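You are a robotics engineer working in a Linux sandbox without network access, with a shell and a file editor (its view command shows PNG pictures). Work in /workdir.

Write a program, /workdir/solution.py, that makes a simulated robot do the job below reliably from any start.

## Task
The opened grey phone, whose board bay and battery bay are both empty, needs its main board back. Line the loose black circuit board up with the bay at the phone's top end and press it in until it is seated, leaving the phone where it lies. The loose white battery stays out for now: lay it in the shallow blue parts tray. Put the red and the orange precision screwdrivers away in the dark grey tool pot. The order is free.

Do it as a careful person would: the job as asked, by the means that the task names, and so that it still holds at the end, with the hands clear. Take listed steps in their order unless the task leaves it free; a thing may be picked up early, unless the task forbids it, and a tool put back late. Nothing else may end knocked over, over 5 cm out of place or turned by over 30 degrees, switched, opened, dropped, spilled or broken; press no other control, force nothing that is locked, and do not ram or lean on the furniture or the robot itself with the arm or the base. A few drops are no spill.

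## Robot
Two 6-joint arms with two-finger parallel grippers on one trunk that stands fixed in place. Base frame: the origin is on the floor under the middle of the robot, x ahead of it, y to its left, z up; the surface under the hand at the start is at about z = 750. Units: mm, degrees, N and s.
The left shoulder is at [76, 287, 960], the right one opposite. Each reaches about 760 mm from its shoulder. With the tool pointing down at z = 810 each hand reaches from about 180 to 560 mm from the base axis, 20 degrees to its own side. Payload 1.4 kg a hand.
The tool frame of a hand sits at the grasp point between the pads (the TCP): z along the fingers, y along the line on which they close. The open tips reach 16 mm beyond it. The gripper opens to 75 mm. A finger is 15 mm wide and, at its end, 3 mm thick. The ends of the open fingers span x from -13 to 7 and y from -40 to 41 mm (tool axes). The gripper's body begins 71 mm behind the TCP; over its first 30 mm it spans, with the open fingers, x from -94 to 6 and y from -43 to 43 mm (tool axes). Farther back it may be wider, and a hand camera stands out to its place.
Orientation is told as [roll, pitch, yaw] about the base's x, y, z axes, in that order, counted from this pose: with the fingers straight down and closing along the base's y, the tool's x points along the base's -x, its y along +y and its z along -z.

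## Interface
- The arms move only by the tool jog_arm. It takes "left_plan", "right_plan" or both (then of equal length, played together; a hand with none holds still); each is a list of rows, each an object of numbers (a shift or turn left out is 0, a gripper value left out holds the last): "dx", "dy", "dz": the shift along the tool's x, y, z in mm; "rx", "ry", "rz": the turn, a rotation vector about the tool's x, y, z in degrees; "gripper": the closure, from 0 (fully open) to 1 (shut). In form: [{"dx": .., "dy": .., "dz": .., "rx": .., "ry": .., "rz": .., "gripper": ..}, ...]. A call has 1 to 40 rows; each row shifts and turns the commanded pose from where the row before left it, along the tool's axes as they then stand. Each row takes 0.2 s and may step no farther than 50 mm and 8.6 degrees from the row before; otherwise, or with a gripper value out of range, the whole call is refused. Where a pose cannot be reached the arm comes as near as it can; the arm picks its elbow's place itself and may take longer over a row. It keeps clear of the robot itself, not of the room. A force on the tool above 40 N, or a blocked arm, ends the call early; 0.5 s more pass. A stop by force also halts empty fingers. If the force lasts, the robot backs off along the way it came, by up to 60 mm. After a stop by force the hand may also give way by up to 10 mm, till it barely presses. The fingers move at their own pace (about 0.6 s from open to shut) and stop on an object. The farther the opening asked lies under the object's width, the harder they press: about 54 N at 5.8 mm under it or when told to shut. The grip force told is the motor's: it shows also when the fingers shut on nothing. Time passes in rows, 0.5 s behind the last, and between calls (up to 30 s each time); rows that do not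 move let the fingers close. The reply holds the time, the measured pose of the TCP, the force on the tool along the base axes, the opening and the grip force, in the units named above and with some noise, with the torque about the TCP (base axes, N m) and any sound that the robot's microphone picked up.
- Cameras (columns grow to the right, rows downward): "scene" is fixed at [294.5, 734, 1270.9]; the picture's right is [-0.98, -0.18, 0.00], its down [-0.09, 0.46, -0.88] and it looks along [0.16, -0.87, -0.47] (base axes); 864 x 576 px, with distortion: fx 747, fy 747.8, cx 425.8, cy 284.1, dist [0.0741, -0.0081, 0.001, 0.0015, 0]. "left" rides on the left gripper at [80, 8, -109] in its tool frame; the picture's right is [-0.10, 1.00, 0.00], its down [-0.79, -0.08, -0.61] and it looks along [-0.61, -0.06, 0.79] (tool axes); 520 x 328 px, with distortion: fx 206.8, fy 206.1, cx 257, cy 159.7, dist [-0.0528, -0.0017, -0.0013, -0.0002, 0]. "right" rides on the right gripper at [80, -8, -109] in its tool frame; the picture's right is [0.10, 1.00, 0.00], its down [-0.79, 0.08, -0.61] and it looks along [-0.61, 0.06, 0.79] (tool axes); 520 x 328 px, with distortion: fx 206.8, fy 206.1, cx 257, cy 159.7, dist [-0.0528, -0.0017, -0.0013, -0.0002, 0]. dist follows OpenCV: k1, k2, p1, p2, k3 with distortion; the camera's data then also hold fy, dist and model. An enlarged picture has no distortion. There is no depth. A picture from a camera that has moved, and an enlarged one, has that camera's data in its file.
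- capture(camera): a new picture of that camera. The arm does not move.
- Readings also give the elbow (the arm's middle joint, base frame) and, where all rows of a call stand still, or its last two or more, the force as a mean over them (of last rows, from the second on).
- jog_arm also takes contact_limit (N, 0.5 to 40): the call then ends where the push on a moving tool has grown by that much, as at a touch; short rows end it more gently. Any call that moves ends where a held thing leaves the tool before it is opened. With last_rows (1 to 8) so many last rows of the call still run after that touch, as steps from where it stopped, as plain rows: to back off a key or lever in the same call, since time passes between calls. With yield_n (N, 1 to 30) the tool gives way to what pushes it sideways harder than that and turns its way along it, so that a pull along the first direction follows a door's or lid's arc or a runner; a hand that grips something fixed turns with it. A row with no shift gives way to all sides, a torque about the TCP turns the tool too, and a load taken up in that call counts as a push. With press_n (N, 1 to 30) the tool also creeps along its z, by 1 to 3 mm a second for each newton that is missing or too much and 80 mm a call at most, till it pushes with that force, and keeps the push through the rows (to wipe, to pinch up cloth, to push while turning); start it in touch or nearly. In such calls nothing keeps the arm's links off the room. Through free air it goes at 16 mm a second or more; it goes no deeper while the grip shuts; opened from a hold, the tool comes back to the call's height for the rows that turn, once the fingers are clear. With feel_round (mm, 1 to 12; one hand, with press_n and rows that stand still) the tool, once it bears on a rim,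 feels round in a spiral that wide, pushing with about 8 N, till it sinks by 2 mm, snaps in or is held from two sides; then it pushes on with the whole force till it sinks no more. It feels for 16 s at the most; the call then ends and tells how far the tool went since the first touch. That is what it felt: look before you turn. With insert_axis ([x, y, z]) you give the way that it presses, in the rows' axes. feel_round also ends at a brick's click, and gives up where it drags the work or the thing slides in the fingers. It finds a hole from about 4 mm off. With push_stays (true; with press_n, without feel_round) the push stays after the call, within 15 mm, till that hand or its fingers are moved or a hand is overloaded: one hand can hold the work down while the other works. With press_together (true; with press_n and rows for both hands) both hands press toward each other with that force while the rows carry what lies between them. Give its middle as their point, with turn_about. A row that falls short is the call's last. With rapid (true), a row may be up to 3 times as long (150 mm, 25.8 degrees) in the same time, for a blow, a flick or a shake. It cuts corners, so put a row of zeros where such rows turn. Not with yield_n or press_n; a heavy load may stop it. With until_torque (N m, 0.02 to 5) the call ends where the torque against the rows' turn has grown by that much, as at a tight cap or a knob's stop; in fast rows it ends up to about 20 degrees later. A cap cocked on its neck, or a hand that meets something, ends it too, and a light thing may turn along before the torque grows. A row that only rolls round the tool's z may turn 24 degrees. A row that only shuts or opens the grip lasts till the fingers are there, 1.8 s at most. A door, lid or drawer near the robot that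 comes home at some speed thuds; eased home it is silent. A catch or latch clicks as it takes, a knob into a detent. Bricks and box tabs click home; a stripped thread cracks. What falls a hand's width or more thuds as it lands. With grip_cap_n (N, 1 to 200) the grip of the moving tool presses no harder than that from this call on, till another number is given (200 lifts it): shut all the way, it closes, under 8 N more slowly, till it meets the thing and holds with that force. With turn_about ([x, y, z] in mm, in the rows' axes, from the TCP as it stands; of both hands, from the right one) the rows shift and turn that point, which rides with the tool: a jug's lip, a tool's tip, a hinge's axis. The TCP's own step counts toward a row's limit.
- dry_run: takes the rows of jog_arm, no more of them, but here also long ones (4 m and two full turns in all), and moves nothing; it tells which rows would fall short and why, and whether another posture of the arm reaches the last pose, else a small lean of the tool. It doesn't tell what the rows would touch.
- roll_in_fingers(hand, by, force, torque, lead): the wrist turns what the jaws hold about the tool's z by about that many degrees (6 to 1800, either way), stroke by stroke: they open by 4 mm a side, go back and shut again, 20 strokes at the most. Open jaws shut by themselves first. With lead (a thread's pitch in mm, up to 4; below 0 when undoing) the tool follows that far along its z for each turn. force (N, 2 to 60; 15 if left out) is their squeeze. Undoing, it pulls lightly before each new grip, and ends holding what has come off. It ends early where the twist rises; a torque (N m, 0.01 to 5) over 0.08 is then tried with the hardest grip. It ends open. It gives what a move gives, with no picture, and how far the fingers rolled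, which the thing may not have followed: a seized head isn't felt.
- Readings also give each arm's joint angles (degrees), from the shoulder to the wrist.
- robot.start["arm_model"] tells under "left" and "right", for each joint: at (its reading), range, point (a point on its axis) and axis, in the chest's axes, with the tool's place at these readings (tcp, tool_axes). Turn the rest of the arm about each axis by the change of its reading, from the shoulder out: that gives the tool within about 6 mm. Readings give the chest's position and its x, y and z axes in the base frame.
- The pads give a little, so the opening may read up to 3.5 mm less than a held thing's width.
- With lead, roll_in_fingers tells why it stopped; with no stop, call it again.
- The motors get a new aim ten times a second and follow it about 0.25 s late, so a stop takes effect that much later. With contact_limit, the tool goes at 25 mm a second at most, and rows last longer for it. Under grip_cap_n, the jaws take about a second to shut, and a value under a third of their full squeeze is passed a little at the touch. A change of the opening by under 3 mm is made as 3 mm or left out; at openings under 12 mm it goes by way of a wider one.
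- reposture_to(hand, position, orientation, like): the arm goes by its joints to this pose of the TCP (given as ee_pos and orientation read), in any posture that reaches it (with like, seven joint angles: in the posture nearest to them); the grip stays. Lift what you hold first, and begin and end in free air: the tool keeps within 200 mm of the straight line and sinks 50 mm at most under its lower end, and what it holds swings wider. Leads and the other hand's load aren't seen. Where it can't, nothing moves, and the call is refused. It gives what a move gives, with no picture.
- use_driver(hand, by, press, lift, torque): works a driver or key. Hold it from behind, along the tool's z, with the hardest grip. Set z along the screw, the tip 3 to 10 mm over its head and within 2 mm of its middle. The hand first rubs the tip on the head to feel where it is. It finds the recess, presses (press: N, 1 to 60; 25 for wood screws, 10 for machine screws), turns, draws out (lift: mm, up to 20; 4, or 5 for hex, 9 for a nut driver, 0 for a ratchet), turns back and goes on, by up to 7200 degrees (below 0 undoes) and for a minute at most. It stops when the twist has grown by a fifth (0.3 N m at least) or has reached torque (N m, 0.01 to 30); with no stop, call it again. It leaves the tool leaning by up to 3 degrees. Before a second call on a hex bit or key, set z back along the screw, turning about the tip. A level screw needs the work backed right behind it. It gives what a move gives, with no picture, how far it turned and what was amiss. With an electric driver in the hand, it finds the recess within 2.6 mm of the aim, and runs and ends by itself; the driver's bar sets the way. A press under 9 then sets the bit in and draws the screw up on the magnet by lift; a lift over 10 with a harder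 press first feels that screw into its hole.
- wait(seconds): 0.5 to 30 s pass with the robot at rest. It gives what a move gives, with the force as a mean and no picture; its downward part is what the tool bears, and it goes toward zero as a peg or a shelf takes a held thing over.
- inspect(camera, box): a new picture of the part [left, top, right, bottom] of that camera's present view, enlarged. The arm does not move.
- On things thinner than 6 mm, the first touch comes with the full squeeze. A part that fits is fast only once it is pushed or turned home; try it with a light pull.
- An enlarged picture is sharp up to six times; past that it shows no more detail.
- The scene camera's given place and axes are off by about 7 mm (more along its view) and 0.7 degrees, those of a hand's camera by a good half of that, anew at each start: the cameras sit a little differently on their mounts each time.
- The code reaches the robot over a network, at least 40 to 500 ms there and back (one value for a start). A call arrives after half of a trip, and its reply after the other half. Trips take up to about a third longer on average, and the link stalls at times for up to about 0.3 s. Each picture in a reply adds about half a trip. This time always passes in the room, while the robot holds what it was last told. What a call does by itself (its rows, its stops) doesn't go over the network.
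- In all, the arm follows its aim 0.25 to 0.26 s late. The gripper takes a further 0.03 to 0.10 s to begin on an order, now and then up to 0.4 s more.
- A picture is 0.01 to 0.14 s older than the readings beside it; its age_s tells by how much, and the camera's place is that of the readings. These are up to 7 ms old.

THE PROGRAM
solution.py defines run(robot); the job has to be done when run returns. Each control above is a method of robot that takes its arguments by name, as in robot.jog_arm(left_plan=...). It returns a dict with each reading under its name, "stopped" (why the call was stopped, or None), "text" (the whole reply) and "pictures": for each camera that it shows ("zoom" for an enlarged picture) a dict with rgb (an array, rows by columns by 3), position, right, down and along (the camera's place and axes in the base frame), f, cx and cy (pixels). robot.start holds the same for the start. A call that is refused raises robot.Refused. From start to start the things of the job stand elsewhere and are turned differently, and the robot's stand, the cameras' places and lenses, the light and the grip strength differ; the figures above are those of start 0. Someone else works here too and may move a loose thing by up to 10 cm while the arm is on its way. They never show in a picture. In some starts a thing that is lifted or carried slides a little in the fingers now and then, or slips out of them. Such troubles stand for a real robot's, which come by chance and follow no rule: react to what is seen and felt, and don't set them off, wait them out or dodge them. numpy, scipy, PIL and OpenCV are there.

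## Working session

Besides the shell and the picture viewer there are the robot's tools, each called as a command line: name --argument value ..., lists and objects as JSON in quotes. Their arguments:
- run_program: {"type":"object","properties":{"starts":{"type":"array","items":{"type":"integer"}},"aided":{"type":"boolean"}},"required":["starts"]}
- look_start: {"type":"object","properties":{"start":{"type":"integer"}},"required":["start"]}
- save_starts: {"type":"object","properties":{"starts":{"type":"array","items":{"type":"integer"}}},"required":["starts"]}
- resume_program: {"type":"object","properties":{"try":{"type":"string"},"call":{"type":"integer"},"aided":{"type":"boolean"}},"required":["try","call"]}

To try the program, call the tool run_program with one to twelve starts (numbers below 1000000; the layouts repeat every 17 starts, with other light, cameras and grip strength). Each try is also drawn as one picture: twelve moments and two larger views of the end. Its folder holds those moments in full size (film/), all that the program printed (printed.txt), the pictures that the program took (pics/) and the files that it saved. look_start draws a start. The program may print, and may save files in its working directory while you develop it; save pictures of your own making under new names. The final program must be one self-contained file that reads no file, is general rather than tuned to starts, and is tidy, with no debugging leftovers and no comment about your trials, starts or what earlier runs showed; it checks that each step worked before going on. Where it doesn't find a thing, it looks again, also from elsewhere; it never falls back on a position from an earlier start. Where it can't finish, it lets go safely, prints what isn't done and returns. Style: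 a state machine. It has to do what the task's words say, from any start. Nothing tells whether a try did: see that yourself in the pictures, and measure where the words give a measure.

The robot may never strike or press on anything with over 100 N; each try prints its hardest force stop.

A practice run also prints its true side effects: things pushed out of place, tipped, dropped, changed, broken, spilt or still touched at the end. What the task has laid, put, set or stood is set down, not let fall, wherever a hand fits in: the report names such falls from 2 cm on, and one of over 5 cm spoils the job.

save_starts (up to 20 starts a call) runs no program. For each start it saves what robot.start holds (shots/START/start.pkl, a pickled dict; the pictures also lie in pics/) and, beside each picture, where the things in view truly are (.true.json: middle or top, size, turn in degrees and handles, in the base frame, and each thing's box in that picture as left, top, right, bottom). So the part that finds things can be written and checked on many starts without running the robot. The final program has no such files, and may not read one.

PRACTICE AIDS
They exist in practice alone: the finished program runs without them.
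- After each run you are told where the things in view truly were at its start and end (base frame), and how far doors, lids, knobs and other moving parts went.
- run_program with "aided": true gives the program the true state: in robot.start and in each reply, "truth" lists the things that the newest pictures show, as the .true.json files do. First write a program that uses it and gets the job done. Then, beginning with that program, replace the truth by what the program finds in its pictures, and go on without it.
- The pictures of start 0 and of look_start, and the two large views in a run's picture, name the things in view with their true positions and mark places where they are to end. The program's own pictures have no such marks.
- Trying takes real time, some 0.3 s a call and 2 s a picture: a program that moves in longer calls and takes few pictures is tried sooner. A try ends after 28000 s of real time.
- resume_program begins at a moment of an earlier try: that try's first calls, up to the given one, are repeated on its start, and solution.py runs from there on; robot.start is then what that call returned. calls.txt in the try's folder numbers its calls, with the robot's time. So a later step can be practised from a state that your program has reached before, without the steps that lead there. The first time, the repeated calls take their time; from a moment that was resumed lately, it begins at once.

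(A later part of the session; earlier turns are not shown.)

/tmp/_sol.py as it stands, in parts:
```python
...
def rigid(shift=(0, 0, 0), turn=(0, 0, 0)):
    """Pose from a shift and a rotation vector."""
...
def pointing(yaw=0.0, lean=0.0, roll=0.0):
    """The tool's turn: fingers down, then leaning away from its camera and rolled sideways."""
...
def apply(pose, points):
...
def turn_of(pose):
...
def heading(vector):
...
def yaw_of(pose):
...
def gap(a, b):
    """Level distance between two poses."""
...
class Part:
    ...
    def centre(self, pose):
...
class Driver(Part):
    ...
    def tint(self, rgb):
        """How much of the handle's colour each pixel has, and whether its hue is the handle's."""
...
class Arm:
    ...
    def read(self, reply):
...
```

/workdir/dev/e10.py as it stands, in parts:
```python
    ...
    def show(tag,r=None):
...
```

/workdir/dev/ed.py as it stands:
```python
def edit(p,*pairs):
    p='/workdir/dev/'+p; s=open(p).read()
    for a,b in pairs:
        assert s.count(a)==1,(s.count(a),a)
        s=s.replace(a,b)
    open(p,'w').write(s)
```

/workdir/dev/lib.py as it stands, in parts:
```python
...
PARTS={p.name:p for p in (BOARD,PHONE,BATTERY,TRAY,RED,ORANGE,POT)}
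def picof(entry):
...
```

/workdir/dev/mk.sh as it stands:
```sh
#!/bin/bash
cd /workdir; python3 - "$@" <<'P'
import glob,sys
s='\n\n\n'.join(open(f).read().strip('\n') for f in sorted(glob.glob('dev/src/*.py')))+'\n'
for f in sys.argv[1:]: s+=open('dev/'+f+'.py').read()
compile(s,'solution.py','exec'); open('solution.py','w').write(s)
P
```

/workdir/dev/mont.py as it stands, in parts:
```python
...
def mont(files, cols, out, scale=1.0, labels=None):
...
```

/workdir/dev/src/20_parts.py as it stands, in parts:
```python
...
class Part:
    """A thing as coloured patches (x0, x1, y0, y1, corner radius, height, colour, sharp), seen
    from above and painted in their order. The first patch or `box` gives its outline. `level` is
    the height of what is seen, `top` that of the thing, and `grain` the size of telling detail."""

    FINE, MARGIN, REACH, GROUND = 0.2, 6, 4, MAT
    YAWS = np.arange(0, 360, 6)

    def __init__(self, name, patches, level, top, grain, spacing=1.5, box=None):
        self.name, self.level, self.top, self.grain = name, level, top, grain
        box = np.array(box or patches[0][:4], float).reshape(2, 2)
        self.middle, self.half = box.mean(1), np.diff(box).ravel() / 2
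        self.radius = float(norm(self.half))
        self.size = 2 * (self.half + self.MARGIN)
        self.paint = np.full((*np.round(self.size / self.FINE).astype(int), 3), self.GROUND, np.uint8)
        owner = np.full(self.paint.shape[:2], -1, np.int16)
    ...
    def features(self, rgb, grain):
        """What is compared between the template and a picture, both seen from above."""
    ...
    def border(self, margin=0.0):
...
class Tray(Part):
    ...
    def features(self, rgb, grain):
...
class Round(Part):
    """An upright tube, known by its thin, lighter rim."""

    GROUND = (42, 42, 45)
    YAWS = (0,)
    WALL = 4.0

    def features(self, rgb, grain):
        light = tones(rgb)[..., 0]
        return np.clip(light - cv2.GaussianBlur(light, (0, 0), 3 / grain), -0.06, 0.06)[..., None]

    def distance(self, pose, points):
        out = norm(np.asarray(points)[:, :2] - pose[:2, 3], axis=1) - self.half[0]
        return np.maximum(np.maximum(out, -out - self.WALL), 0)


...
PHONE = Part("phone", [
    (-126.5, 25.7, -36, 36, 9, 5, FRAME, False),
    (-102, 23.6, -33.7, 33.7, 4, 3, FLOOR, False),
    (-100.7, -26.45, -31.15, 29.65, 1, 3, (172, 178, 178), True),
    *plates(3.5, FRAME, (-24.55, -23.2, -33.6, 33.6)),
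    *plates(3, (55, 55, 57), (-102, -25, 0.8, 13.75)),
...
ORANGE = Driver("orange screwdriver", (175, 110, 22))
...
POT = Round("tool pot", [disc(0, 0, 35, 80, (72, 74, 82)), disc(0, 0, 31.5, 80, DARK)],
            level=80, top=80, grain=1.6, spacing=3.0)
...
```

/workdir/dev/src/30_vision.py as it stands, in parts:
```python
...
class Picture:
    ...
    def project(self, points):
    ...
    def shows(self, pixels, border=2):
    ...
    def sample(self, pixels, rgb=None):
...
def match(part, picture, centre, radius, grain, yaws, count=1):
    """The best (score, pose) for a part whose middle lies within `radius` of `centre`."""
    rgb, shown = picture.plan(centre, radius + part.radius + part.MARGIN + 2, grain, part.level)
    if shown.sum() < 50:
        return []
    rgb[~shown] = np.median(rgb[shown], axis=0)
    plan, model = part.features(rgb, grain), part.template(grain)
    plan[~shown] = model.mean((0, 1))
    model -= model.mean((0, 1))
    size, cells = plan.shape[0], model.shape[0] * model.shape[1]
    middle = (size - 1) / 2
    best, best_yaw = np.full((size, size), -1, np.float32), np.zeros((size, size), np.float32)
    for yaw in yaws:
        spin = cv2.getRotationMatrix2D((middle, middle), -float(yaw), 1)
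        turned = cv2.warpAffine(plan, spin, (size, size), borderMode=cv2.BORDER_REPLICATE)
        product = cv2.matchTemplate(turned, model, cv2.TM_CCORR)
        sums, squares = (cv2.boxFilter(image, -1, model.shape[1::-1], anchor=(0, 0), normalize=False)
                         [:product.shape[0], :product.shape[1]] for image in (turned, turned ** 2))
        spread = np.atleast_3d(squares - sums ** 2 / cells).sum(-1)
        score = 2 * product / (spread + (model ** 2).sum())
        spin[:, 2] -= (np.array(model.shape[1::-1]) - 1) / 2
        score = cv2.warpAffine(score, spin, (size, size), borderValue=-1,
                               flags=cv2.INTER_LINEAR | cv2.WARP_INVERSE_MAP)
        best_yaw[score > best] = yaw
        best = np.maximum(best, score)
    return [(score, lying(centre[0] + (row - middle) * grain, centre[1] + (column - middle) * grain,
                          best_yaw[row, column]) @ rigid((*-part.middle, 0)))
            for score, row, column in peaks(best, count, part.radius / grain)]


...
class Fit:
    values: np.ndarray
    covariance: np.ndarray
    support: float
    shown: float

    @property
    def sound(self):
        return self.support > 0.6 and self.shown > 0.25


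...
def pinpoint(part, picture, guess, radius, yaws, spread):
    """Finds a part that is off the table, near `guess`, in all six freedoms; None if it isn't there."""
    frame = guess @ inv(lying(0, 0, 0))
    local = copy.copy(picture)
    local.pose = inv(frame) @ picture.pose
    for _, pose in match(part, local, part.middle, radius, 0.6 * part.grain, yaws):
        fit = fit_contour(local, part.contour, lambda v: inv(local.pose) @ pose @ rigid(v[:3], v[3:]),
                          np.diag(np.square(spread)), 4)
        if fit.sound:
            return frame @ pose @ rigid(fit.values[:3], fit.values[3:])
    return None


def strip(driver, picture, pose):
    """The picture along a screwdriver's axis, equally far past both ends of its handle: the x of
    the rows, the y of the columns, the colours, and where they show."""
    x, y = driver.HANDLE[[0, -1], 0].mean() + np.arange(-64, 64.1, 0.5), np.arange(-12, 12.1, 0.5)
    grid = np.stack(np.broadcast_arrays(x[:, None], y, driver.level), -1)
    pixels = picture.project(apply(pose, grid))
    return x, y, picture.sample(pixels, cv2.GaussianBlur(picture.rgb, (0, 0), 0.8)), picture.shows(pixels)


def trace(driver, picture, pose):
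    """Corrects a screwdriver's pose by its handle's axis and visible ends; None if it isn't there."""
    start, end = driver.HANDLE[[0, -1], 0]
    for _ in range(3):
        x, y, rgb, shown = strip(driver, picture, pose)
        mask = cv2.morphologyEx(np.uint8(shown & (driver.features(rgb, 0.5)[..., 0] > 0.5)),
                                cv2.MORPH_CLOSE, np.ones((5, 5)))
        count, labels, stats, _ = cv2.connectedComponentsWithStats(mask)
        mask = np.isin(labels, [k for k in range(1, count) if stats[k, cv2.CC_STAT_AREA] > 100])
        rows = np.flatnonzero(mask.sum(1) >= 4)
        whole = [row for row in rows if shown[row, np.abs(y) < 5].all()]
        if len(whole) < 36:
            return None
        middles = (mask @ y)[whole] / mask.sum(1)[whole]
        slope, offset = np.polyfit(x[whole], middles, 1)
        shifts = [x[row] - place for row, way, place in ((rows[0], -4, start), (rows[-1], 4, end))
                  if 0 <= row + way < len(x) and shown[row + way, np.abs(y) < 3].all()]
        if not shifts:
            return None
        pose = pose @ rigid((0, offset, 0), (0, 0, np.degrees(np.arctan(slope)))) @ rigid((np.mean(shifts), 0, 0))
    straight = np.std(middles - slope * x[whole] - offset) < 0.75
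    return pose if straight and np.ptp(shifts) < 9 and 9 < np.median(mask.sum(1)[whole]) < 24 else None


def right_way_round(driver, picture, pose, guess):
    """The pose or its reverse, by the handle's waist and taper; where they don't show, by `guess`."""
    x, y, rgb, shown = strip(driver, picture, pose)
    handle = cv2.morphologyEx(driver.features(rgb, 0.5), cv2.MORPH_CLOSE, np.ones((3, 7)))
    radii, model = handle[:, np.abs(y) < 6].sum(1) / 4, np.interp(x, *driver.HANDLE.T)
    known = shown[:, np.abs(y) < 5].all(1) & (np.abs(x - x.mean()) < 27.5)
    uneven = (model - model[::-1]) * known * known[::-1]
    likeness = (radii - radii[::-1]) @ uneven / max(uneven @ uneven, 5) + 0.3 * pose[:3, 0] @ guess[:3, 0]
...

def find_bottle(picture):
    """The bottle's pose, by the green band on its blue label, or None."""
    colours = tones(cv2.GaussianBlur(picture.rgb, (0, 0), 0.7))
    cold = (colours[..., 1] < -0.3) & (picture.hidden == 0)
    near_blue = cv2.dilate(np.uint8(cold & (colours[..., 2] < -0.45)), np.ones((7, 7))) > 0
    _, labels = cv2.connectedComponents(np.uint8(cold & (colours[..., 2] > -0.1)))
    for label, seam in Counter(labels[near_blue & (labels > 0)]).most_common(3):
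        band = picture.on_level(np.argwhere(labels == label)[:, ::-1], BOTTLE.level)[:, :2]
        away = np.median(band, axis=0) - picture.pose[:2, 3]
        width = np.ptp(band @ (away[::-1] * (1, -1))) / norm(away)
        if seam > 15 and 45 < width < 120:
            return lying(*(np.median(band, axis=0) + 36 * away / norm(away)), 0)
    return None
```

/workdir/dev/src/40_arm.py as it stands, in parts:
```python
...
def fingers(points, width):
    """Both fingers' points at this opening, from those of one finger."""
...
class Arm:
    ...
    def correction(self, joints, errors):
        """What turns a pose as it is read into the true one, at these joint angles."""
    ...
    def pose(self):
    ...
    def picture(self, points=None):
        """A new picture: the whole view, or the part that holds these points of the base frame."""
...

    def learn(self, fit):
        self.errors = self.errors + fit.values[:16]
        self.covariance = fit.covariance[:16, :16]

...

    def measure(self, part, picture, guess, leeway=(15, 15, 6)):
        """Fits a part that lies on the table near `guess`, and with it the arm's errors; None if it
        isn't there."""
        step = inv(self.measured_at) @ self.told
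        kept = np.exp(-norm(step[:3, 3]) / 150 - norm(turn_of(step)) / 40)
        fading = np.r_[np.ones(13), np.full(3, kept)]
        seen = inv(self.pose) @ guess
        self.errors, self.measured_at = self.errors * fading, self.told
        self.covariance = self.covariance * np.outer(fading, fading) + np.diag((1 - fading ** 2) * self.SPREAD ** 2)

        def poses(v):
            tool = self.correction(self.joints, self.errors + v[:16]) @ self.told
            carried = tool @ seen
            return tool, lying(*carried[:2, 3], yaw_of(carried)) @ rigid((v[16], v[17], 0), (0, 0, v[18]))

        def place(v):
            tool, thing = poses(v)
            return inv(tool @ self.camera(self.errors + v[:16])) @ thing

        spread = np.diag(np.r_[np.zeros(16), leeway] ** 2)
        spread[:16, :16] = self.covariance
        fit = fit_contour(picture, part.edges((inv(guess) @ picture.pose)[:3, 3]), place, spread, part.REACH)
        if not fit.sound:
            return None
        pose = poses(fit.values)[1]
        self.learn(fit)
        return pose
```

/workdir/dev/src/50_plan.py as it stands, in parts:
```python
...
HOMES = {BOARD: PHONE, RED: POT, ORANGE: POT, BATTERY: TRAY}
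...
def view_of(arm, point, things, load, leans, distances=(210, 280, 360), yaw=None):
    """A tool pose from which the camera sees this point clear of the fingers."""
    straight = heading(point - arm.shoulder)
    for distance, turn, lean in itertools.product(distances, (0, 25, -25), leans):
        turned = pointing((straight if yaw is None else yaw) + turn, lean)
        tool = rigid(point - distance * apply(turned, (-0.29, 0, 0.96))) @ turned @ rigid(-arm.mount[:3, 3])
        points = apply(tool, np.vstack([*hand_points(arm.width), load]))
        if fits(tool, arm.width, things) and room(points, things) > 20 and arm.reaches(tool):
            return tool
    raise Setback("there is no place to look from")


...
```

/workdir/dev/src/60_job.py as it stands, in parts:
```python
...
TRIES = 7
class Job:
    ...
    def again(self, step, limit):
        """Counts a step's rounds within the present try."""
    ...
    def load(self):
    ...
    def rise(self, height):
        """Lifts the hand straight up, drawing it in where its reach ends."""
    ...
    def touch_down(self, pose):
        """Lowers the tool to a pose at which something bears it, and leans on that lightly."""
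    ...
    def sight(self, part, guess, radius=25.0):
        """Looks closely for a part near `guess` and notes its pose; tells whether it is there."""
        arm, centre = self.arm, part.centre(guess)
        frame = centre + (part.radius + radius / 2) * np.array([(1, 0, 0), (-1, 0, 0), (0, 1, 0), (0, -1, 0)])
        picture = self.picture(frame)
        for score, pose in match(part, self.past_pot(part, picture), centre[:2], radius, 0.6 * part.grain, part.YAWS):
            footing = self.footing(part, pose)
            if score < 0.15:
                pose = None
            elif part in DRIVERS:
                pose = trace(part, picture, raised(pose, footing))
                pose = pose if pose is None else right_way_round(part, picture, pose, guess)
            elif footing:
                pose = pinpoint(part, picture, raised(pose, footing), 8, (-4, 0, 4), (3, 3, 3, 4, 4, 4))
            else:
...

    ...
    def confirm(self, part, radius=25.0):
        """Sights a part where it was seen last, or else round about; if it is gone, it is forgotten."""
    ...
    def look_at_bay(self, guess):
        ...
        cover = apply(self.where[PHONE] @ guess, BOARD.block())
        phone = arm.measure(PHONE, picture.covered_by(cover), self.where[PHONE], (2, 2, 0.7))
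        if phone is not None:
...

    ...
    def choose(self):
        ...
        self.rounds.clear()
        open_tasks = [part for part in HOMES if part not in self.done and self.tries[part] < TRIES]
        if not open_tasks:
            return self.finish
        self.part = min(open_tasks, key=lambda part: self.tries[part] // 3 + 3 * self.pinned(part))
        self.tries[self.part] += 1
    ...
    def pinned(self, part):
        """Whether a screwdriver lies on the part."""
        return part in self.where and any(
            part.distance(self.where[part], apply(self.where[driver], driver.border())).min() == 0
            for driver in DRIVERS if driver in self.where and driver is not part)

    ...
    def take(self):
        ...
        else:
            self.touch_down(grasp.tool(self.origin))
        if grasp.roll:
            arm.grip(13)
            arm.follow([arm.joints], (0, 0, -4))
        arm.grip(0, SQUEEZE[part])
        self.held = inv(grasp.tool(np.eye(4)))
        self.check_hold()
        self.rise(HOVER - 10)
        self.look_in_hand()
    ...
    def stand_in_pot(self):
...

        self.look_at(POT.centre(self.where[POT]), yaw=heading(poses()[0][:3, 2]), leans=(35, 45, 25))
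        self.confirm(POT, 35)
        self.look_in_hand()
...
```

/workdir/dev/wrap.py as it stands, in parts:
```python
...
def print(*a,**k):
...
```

```bash
cd /workdir/dev; python3 - <<'E'
from ed import edit
edit('src/20_parts.py',
('''    YAWS = np.arange(0, 360, 6)
''','''    YAWS, STRETCHES = np.arange(0, 360, 6), (1.0,)
'''),
('''    YAWS = (0,)
''','''    YAWS, STRETCHES = (0,), (0.88, 0.92, 0.96, 1.0, 1.04, 1.08, 1.12)
'''))
edit('src/30_vision.py',
('''    """The best (score, pose) for a part whose middle lies within `radius` of `centre`."""''',
'''    """The best (score, pose) for a part whose middle lies within `radius` of `centre`. Where
    several are asked for, their middles have to show. Stretches allow for a wrong camera tilt."""'''),
('''    for yaw in yaws:
        spin = cv2.getRotationMatrix2D((middle, middle), -float(yaw), 1)
''','''    away = (centre - picture.pose[:2, 3])[::-1] / norm(centre - picture.pose[:2, 3])
    for yaw, stretch in itertools.product(yaws, part.STRETCHES):
        shape = rigid(turn=(0, 0, yaw))[:2, :2] @ (stretch * (np.eye(2) + (stretch - 1) * np.outer(away, away)))
        spin = np.c_[shape, middle * (1 - shape.sum(1))]
'''),
('''        best = np.maximum(best, score)
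''','''        best = np.maximum(best, score)
    if count > 1:
        best[~shown] = -1
'''),
('''    @property
    def sound(self):
        return self.support > 0.6 and self.shown > 0.25''','''    def sound(self, least=0.6):
        return self.support > least and self.shown > 0.25'''),
('if fit.sound:','if fit.sound():'))
edit('src/40_arm.py',
('if not fit.sound:','if not fit.sound(least):'),
('leeway=(15, 15, 6)):','leeway=(15, 15, 6), least=0.6):'),
('''        step = inv(self.measured_at) @ self.told
        kept = np.exp(-norm(step[:3, 3]) / 150 - norm(turn_of(step)) / 40)
        fading = np.r_[np.ones(13), np.full(3, kept)]
        seen = inv(self.pose) @ guess
        self.errors, self.measured_at = self.errors * fading, self.told
        self.covariance = self.covariance * np.outer(fading, fading) + np.diag((1 - fading ** 2) * self.SPREAD ** 2)
''','''        seen = inv(self.pose) @ guess
        self.fade()
'''),
('''    def learn(self, fit):''','''    def fade(self):
        """Forgets the local errors as far as the tool has moved since they were measured."""
        step = inv(self.measured_at) @ self.told
        kept = np.exp(-norm(step[:3, 3]) / 150 - norm(turn_of(step)) / 40)
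        fading = np.r_[np.ones(13), np.full(3, kept)]
        self.errors, self.measured_at = self.errors * fading, self.told
        self.covariance = self.covariance * np.outer(fading, fading) + np.diag((1 - fading ** 2) * self.SPREAD ** 2)

    def learn_height(self, height):
        """Takes in the tool's true height, known by a touch."""
        self.fade()
        slope = np.array([(self.correction(self.joints, self.errors + step) @ self.told - self.pose)[2, 3]
                          for step in np.eye(16)])
        gain = self.covariance @ slope / (slope @ self.covariance @ slope + 1.0)
        self.errors = self.errors + gain * (height - self.pose[2, 3])
        self.covariance = self.covariance - np.outer(gain, slope @ self.covariance)

    def learn(self, fit):'''))
edit('src/50_plan.py',
('''    for distance, turn, lean in itertools.product(distances, (0, 25, -25), leans):
        turned = pointing((straight if yaw is None else yaw) + turn, lean)
        tool = rigid(point - distance * apply(turned, (-0.29, 0, 0.96))) @ turned @ rigid(-arm.mount[:3, 3])
''','''    asides = (0.33, -0.33) if len(load) else (0,)
    for distance, turn, lean, aside in itertools.product(distances, (0, 25, -25), leans, asides):
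        turned = pointing((straight if yaw is None else yaw) + turn, lean)
        tool = rigid(point - distance * apply(turned, (-0.3, aside, 0.93))) @ turned @ rigid(-arm.mount[:3, 3])
'''),
('clear of the fingers."""','clear of the fingers and their load."""'))
edit('src/60_job.py',
('''        frame = centre + (part.radius + radius / 2) * np.array([(1, 0, 0), (-1, 0, 0), (0, 1, 0), (0, -1, 0)])
''','''        doubt = 0.07 * norm(centre - (arm.pose @ arm.mount)[:3, 3])
        extent = np.diag([part.radius + radius / 2] * 2 + [doubt + 25 * (part is POT)])
        frame = centre + np.vstack([extent, -extent])
'''),
('self.where[PHONE], (2, 2, 0.7))','self.where[PHONE], (2, 2, 0.7), 0.8)'),
('''        open_tasks = [part for part in HOMES if part not in self.done and self.tries[part] < TRIES]
''','''        open_tasks = [part for part in HOMES
                      if part not in self.done and self.tries[part] < TRIES and not self.pinned(part)]
'''),
(' // 3 + 3 * self.pinned(part))',' // 3)'),
('''        return part in self.where and any(
            part.distance(self.where[part], apply(self.where[driver], driver.border())).min() == 0
            for driver in DRIVERS if driver in self.where and driver is not part)''',
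'''        return part in self.where and part not in DRIVERS and any(
            part.distance(self.where[part], apply(self.where[driver], driver.border())).min() == 0
            for driver in DRIVERS if driver in self.where)'''),
('''            self.touch_down(grasp.tool(self.origin))
''','''            self.touch_down(grasp.tool(self.origin))
        height = grasp.tool(self.origin)[2, 3]
        if part in DRIVERS and abs(arm.pose[2, 3] - height) > 3.5 and not self.rounds["feeling"]:
            self.again("feeling", 1)
            arm.learn_height(height)
            self.rise(20)
            return self.take
'''),
("leans=(35, 45, 25))\n        self.confirm(POT, 35)","leans=(25, 35, 45))\n        self.confirm(POT, 50)"))
E
cd ..; cat > dev/x.py <<'E'
from replay import *
import lib
print(cv2.getRotationMatrix2D((0,0),-30.,1),rigid(turn=(0,0,30))[:2,:2])
L=load('015')
for i in (13,112,145,146,184,185,186,223,224,225,308,320):
    j=i-1
    while not L[j][2].get('pictures'): j-=1
    p=picof(L[j]); print(i,['%.2f %s'%(s,q[:2,3].round(0)) for s,q in match(POT,p,np.array((550,218.)),100,1.0 if L[j][0]=='inspect' else 2,(0,),2)])
p=picof(L[308]); g=L[308][1]['found']; x,y,rgb,sh=strip(ORANGE,p,g)
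f=ORANGE.features(rgb,0.5)
mont([np.uint8(rgb[...,::-1].transpose(1,0,2)).copy(),np.uint8(np.dstack([f*255,f*255,(~sh)*200]).transpose(1,0,2)).copy()],1,'view/a.png',3)
E
python3 dev/x.py
```

```text
[[ 0.87 -0.5   0.  ]
 [ 0.5   0.87  0.  ]] [[ 0.87 -0.5 ]
 [ 0.5   0.87]]
13 []
112 ['0.32 [555. 218.]', '0.16 [608. 213.]']
145 ['0.26 [582. 265.]', '0.16 [567. 195.]']
146 ['0.20 [566. 192.]', '0.18 [618. 204.]']
184 ['0.23 [583. 266.]', '0.17 [514. 243.]']
185 ['0.20 [584. 264.]', '0.19 [632. 218.]']
186 ['0.21 [584. 266.]', '0.19 [516. 244.]']
223 ['0.25 [578. 261.]', '0.16 [537. 171.]']
224 ['0.20 [618. 202.]', '0.20 [550. 324.]']
225 ['0.20 [574. 257.]', '0.18 [642. 273.]']
308 ['0.24 [549. 230.]', '0.19 [491. 216.]']
320 ['0.30 [544. 218.]', '0.16 [521. 280.]']
```

View /workdir/view/a.png

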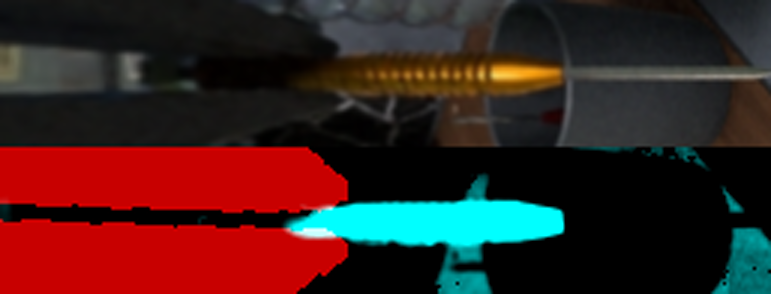

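```bash
cd /workdir/dev; python3 - <<'E'
from ed import edit
s=open('src/30_vision.py').read()
a=s.index('def strip('); b=s.index('def find_bottle')
s=s[:a]+'''def strip(driver, picture, pose):
    """The picture along a screwdriver's axis, equally far past both ends of its handle: the x of
    the rows, the y of the columns, where the handle is, and what shows."""
    x, y = driver.HANDLE[[0, -1], 0].mean() + np.arange(-64, 64.1, 0.5), np.arange(-12, 12.1, 0.5)
    pixels = picture.project(apply(pose, np.stack(np.broadcast_arrays(x[:, None], y, driver.level), -1)))
    along, alike = driver.tint(picture.sample(pixels, cv2.GaussianBlur(picture.rgb, (0, 0), 0.8)))
    shown = picture.shows(pixels)
    along *= alike & shown
    mask = np.uint8(along > max(0.3, 0.6 * np.percentile(along, 98)))
    _, labels, stats, _ = cv2.connectedComponentsWithStats(cv2.morphologyEx(mask, cv2.MORPH_CLOSE, np.ones((5, 7))))
    return x, y, (labels > 0) & (stats[labels, cv2.CC_STAT_AREA] > 100), shown


def trace(driver, picture, pose):
    """Corrects a screwdriver's pose by its handle's axis and visible ends; None if it isn't there."""
    start, end = driver.HANDLE[[0, -1], 0]
    for _ in range(3):
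        x, y, handle, shown = strip(driver, picture, pose)
        widths = handle.sum(1) / 2
        rows = np.flatnonzero(widths >= 2)
        whole = rows[shown[rows][:, np.abs(y) < 5].all(1)]
        if len(whole) < 36:
            return None
        middles = handle[whole] @ y / (2 * widths[whole])
        slope, offset = np.polyfit(x[whole], middles, 1)
        shifts = [x[row] - place for row, way, place in ((rows[0], -4, start), (rows[-1], 4, end))
                  if 0 <= row + way < len(x) and shown[row + way, np.abs(y) < 3].all()]
        if not shifts:
            return None
        pose = pose @ rigid((0, offset, 0), (0, 0, heading((1, slope)))) @ rigid((np.mean(shifts), 0, 0))
    straight = np.std(middles - slope * x[whole] - offset) < 0.75
    return pose if straight and np.ptp(shifts) < 9 and 4.5 < np.median(widths[whole]) < 12 else None


def right_way_round(driver, picture, pose, guess):
    """The pose or its reverse, by the handle's waist and taper; where they don't show, by `guess`."""
    x, y, handle, shown = strip(driver, picture, pose)
    radii, model = handle.sum(1) / 4, np.interp(x, *driver.HANDLE.T)
    known = shown[:, np.abs(y) < 5].all(1) & (np.abs(x - x.mean()) < 27.5)
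    uneven = (model - model[::-1]) * known * known[::-1]
    likeness = (radii - radii[::-1]) @ uneven / max(uneven @ uneven, 5) + 0.3 * pose[:3, 0] @ guess[:3, 0]
    return pose if likeness > 0 else pose @ rigid((2 * x.mean(), 0, 0), (0, 0, 180))


'''+s[b:]
open('src/30_vision.py','w').write(s)
E
cd ..; cat > dev/d1.py <<'E'
from lib import *
for run in sys.argv[1:]:
  L=load(run); out=[]
  for i,e in enumerate(L):
    n,k,r=e
    if 'screw' in k.get('thing',''):
        pic=picof(e)
        if 'guess' not in k:
            part=PARTS[k['thing']] if run!='012' else ORANGE; t=trace(part,pic,k['found']); out.append('%dH %s'%(i+1,None if t is None else (inv(k['found'])@t)[:2,3].round(1))); continue
        g=k['guess']; s=''
        for part in DRIVERS:
            sc,pose=match(part,pic,part.centre(g)[:2],40,0.9,part.YAWS)[0]
            t=trace(part,pic,pose) if sc>0.15 else None
            if t is not None:
                a,b=(right_way_round(part,pic,t,q) for q in (t,t@rigid(turn=(0,0,180))))
                s+=part.name[0]+'(%d%s)'%(yaw_of(a),'' if gap(a,b)<1 else '??')
        out.append('%d%s'%(i+1,s))
  print(run,' '.join(out))
E
python3 dev/d1.py 012 015; dev/mk.sh wrap
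```

```text
012 10r(1) 11r(1) 12 13o(95) 21o(96) 82o(94) 105o(145) 108o(142) 111o(142) 120H [ 0.5 -0.7] 133o(146) 153o(146) 156o(146) 168o(146) 171o(146) 174o(148) 183H [0.5 0.6] 195o(159) 199o(158) 202o(159) 205o(159) 208o(159) 216H [-7.2 -1. ] 219H None 234r(3) 237r(3) 241 248r(3) 251r(3) 257r(3) 258 259 263 264 265 269 272 367r(3) 368 369r(3) 372r(3) 378r(3) 379 380r(3) 384r(0) 388r(3) 394r(3) 397r(3) 404 407 410 456r(3) 457 458r(3) 462r(0) 463r(0) 467r(3) 474
015 12r(1) 13o(95) 99r(1) 102r(1) 110H [ 0.5 -0.1] 113H [ 0.5 -0.4] 128o(92) 131o(92) 134o(92) 143H [-0.5 -0. ] 163o(94) 171o(95) 174o(95) 182H [-0.5  0.3] 203o(95) 211o(96) 214o(96) 221H [-4.3  0.3] 241o(95) 276 278 279 280 288 289 290 294o(107) 297o(106) 300o(106) 306H [-0.5 -0.1] 309H [-0.5  0.5]
```

run_program --starts '[18,19,20,21]' --aided true

```text
start 18: the program ran to its end; ended at 254 s after 189 calls; force stops 0; side effects: none; picture: runs/016_start18/film.png
truly, at the start (base frame, mm): red precision screwdriver middle [349.0, 256.0, 754.0], turned -90.0 degrees; grey tool pot middle [625.0, 311.0, 790.0], turned -116.0 degrees; orange precision screwdriver middle [464.0, -20.0, 755.0], turned -8.0 degrees; white phone battery middle [480.0, -99.0, 752.0], turned 0.0 degrees; blue parts tray top [396.0, -222.0, 752.0], turned 72.0 degrees; opened grey phone middle [282.0, 20.0, 753.0], turned -90.0 degrees; loudspeaker module middle [218.0, 0.0, 754.0], turned -90.0 degrees; black main board middle [469.0, 160.0, 752.0], turned -90.0 degrees; blue parts tray middle [396.0, -222.0, 758.0], turned 76.0 degrees; blue bottle cap middle [588.0, 429.0, 1061.0], turned -50.0 degrees; large water bottle middle [588.0, 429.0, 907.0], turned -50.0 degrees
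truly, at the end (base frame, mm): red precision screwdriver middle [646.0, 321.0, 805.0], turned 36.0 degrees; grey tool pot middle [625.0, 312.0, 790.0], turned -116.0 degrees; orange precision screwdriver middle [628.0, 313.0, 796.0], turned 156.0 degrees; white phone battery middle [400.0, -221.0, 756.0], turned -14.0 degrees; blue parts tray top [399.0, -223.0, 752.0], turned 72.0 degrees; opened grey phone middle [282.0, 20.0, 753.0], turned -90.0 degrees; blue parts tray middle [399.0, -223.0, 758.0], turned 76.0 degrees; blue bottle cap middle [588.0, 429.0, 1061.0], turned -50.0 degrees; large water bottle middle [588.0, 429.0, 907.0], turned -50.0 degrees; short side strap middle [572.0, -309.0, 757.0]; black head mount plate middle [574.0, -344.0, 758.0], turned -86.0 degrees; black main board middle [332.0, 20.0, 755.0], turned -90.0 degrees; loudspeaker module middle [218.0, 0.0, 754.0], turned -90.0 degrees; black head strap middle [618.0, -346.0, 759.0]
truly, parts that move: clear swing hood turns from 0 (shut) to 72 (open) degrees: -0 at the start, -0 to -0 on the way, -0 at the end; watch bracelet end turns from 0 (shut) to 100 (open) degrees: -0 at the start, -0 to -0 on the way, -0 at the end; black phone power key slides from 0 (shut) to 1 (open) mm: -0 at the start, -0 to -0 on the way, -0 at the end
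all is done

start 19: the program ran to its end; ended at 400 s after 322 calls; force stops 0; side effects: none; picture: runs/016_start19/film.png
truly, at the start (base frame, mm): red precision screwdriver middle [399.0, 256.0, 754.0], turned -90.0 degrees; grey tool pot middle [604.0, 237.0, 790.0], turned 45.0 degrees; orange precision screwdriver middle [514.0, -21.0, 755.0], turned -8.0 degrees; white phone battery middle [530.0, -99.0, 752.0], turned 0.0 degrees; blue parts tray top [423.0, -151.0, 752.0], turned 99.0 degrees; opened grey phone middle [332.0, 20.0, 753.0], turned -90.0 degrees; loudspeaker module middle [268.0, 0.0, 754.0], turned -90.0 degrees; blue parts tray middle [423.0, -151.0, 758.0], turned 103.0 degrees; black main board middle [519.0, 160.0, 752.0], turned -90.0 degrees; blue bottle cap middle [638.0, 429.0, 1061.0], turned -50.0 degrees
truly, at the end (base frame, mm): red precision screwdriver middle [624.0, 239.0, 803.0], turned -37.0 degrees; grey tool pot middle [604.0, 237.0, 790.0], turned 45.0 degrees; orange precision screwdriver middle [615.0, 223.0, 802.0], turned -12.0 degrees; white phone battery middle [424.0, -150.0, 756.0], turned -167.0 degrees; blue parts tray top [423.0, -151.0, 752.0], turned 99.0 degrees; opened grey phone middle [332.0, 20.0, 753.0], turned -90.0 degrees; blue parts tray middle [423.0, -151.0, 758.0], turned 103.0 degrees; blue bottle cap middle [638.0, 429.0, 1061.0], turned -50.0 degrees; loudspeaker module middle [268.0, 0.0, 754.0], turned -90.0 degrees; black main board middle [382.0, 20.0, 755.0], turned -90.0 degrees; large water bottle middle [638.0, 429.0, 907.0], turned -50.0 degrees; short side strap middle [622.0, -309.0, 757.0]; black head mount plate middle [624.0, -345.0,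 758.0], turned -86.0 degrees
truly, parts that move: clear swing hood turns from 0 (shut) to 72 (open) degrees: -0 at the start, -0 to -0 on the way, -0 at the end; grey phone power key slides from 0 (shut) to 1 (open) mm: -0 at the start, -0 to -0 on the way, -0 at the end
approach: the orange screwdriver is not where it was
approach: the orange screwdriver is not where it was
approach: the orange screwdriver is not where it was
fetch: the battery can't be reached
fetch: the battery can't be reached
fetch: the battery can't be reached
approach: the orange screwdriver is not where it was
approach: the orange screwdriver is not where it was
approach: the orange screwdriver is not where it was
fetch: the battery can't be reached
all is done

start 20: the program ran to its end; ended at 399 s after 363 calls; force stops 0; side effects: none; picture: runs/016_start20/film.png
truly, at the start (base frame, mm): red precision screwdriver middle [299.0, 306.0, 754.0], turned -90.0 degrees; grey tool pot middle [485.0, 334.0, 790.0], turned 55.0 degrees; orange precision screwdriver middle [414.0, 30.0, 755.0], turned -8.0 degrees; white phone battery middle [430.0, -49.0, 752.0], turned 0.0 degrees; blue parts tray top [399.0, -137.0, 752.0], turned -4.0 degrees; opened grey phone middle [232.0, 70.0, 753.0], turned -90.0 degrees; black head mount plate middle [524.0, -294.0, 758.0], turned -86.0 degrees; short side strap middle [522.0, -259.0, 757.0]; blue parts tray middle [399.0, -137.0, 758.0], turned 0.0 degrees; black head strap middle [568.0, -296.0, 759.0]; light blue taped cable middle [536.0, -453.0, 713.0]; black main board middle [419.0, 210.0, 752.0], turned -90.0 degrees; purple back cover middle [665.0, -214.0, 758.0], turned 89.0 degrees; dark blue phone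 middle [664.0, -205.0, 754.0], turned 90.0 degrees; green main board middle [616.0, -100.0, 755.0], turned 112.0 degrees; blue bottle cap middle [538.0, 479.0, 1061.0], turned -50.0 degrees
truly, at the end (base frame, mm): red precision screwdriver middle [481.0, 285.0, 754.0], turned -54.0 degrees; grey tool pot middle [479.0, 332.0, 790.0], turned 50.0 degrees; orange precision screwdriver middle [481.0, 330.0, 796.0], turned 160.0 degrees; white phone battery middle [402.0, -139.0, 756.0], turned -91.0 degrees; blue parts tray top [399.0, -137.0, 752.0], turned -4.0 degrees; opened grey phone middle [231.0, 71.0, 753.0], turned -89.0 degrees; blue bottle cap middle [538.0, 479.0, 1061.0], turned -50.0 degrees; blue parts tray middle [399.0, -137.0, 758.0], turned 0.0 degrees; large water bottle middle [538.0, 479.0, 907.0], turned -50.0 degrees; black main board middle [281.0, 72.0, 755.0], turned -89.0 degrees; black head mount plate middle [524.0, -294.0, 758.0], turned -86.0 degrees; short side strap middle [522.0, -259.0, 757.0]; loudspeaker module middle [168.0, 50.0, 754.0], turned -89.0 degrees; black head strap middle [568.0, -296.0, 759.0]; light blue taped cable middle [536.0, -453.0, 713.0]
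truly, parts that move: clear swing hood turns from 0 (shut) to 72 (open) degrees: -0 at the start, -0 to -0 on the way, -0 at the end; grey phone power key slides from 0 (shut) to 1 (open) mm: -0 at the start, -0 to -0 on the way, -0 at the end
press: too many rounds of pressing
stand_in_pot: the red screwdriver is not in the fingers
fetch: the red screwdriver can't be reached
fetch: the red screwdriver can't be reached
take: stopped in row 6 (left hand): the held thing left the tool; the commanded pose is now the measured one
fetch: the red screwdriver can't be reached
fetch: the red screwdriver can't be reached
fetch: the red screwdriver can't be reached
fetch: the red screwdriver can't be reached
the red screwdriver is not in the pot

start 21: the program ran to its end; ended at 518 s after 338 calls; force stops 0; side effects: blue tray was pushed out of place; picture: runs/016_start21/film.png
truly, at the start (base frame, mm): red precision screwdriver middle [499.0, 256.0, 754.0], turned -90.0 degrees; grey tool pot middle [734.0, 286.0, 790.0], turned 53.0 degrees; orange precision screwdriver middle [614.0, -21.0, 755.0], turned -8.0 degrees; white phone battery middle [630.0, -99.0, 752.0], turned 0.0 degrees; blue parts tray top [533.0, -227.0, 752.0], turned -140.0 degrees; opened grey phone middle [432.0, 20.0, 753.0], turned -90.0 degrees; loudspeaker module middle [368.0, 0.0, 754.0], turned -90.0 degrees; blue parts tray middle [533.0, -227.0, 758.0], turned -137.0 degrees
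truly, at the end (base frame, mm): red precision screwdriver middle [757.0, 296.0, 805.0], turned 10.0 degrees; grey tool pot middle [734.0, 286.0, 790.0], turned 53.0 degrees; white phone battery middle [547.0, -254.0, 756.0], turned -138.0 degrees; blue parts tray top [538.0, -265.0, 752.0], turned 128.0 degrees; opened grey phone middle [432.0, 20.0, 753.0], turned -90.0 degrees; blue parts tray middle [538.0, -265.0, 758.0], turned 132.0 degrees; loudspeaker module middle [368.0, 0.0, 754.0], turned -90.0 degrees; black main board middle [482.0, 20.0, 755.0], turned -90.0 degrees
truly, parts that move: grey phone power key slides from 0 (shut) to 1 (open) mm: -0 at the start, -0 to -0 on the way, -0 at the end; clear swing hood turns from 0 (shut) to 72 (open) degrees: -0 at the start, -0 to -0 on the way, -0 at the end; watch bracelet end turns from 0 (shut) to 100 (open) degrees: -0 at the start, -0 to -0 on the way, -0 at the end
approach: the orange screwdriver is not where it was
lay_in_tray: stopped in row 9 (right hand): the held thing left the tool; the commanded pose is now the measured one
take: the battery is not in the fingers
all is done
```

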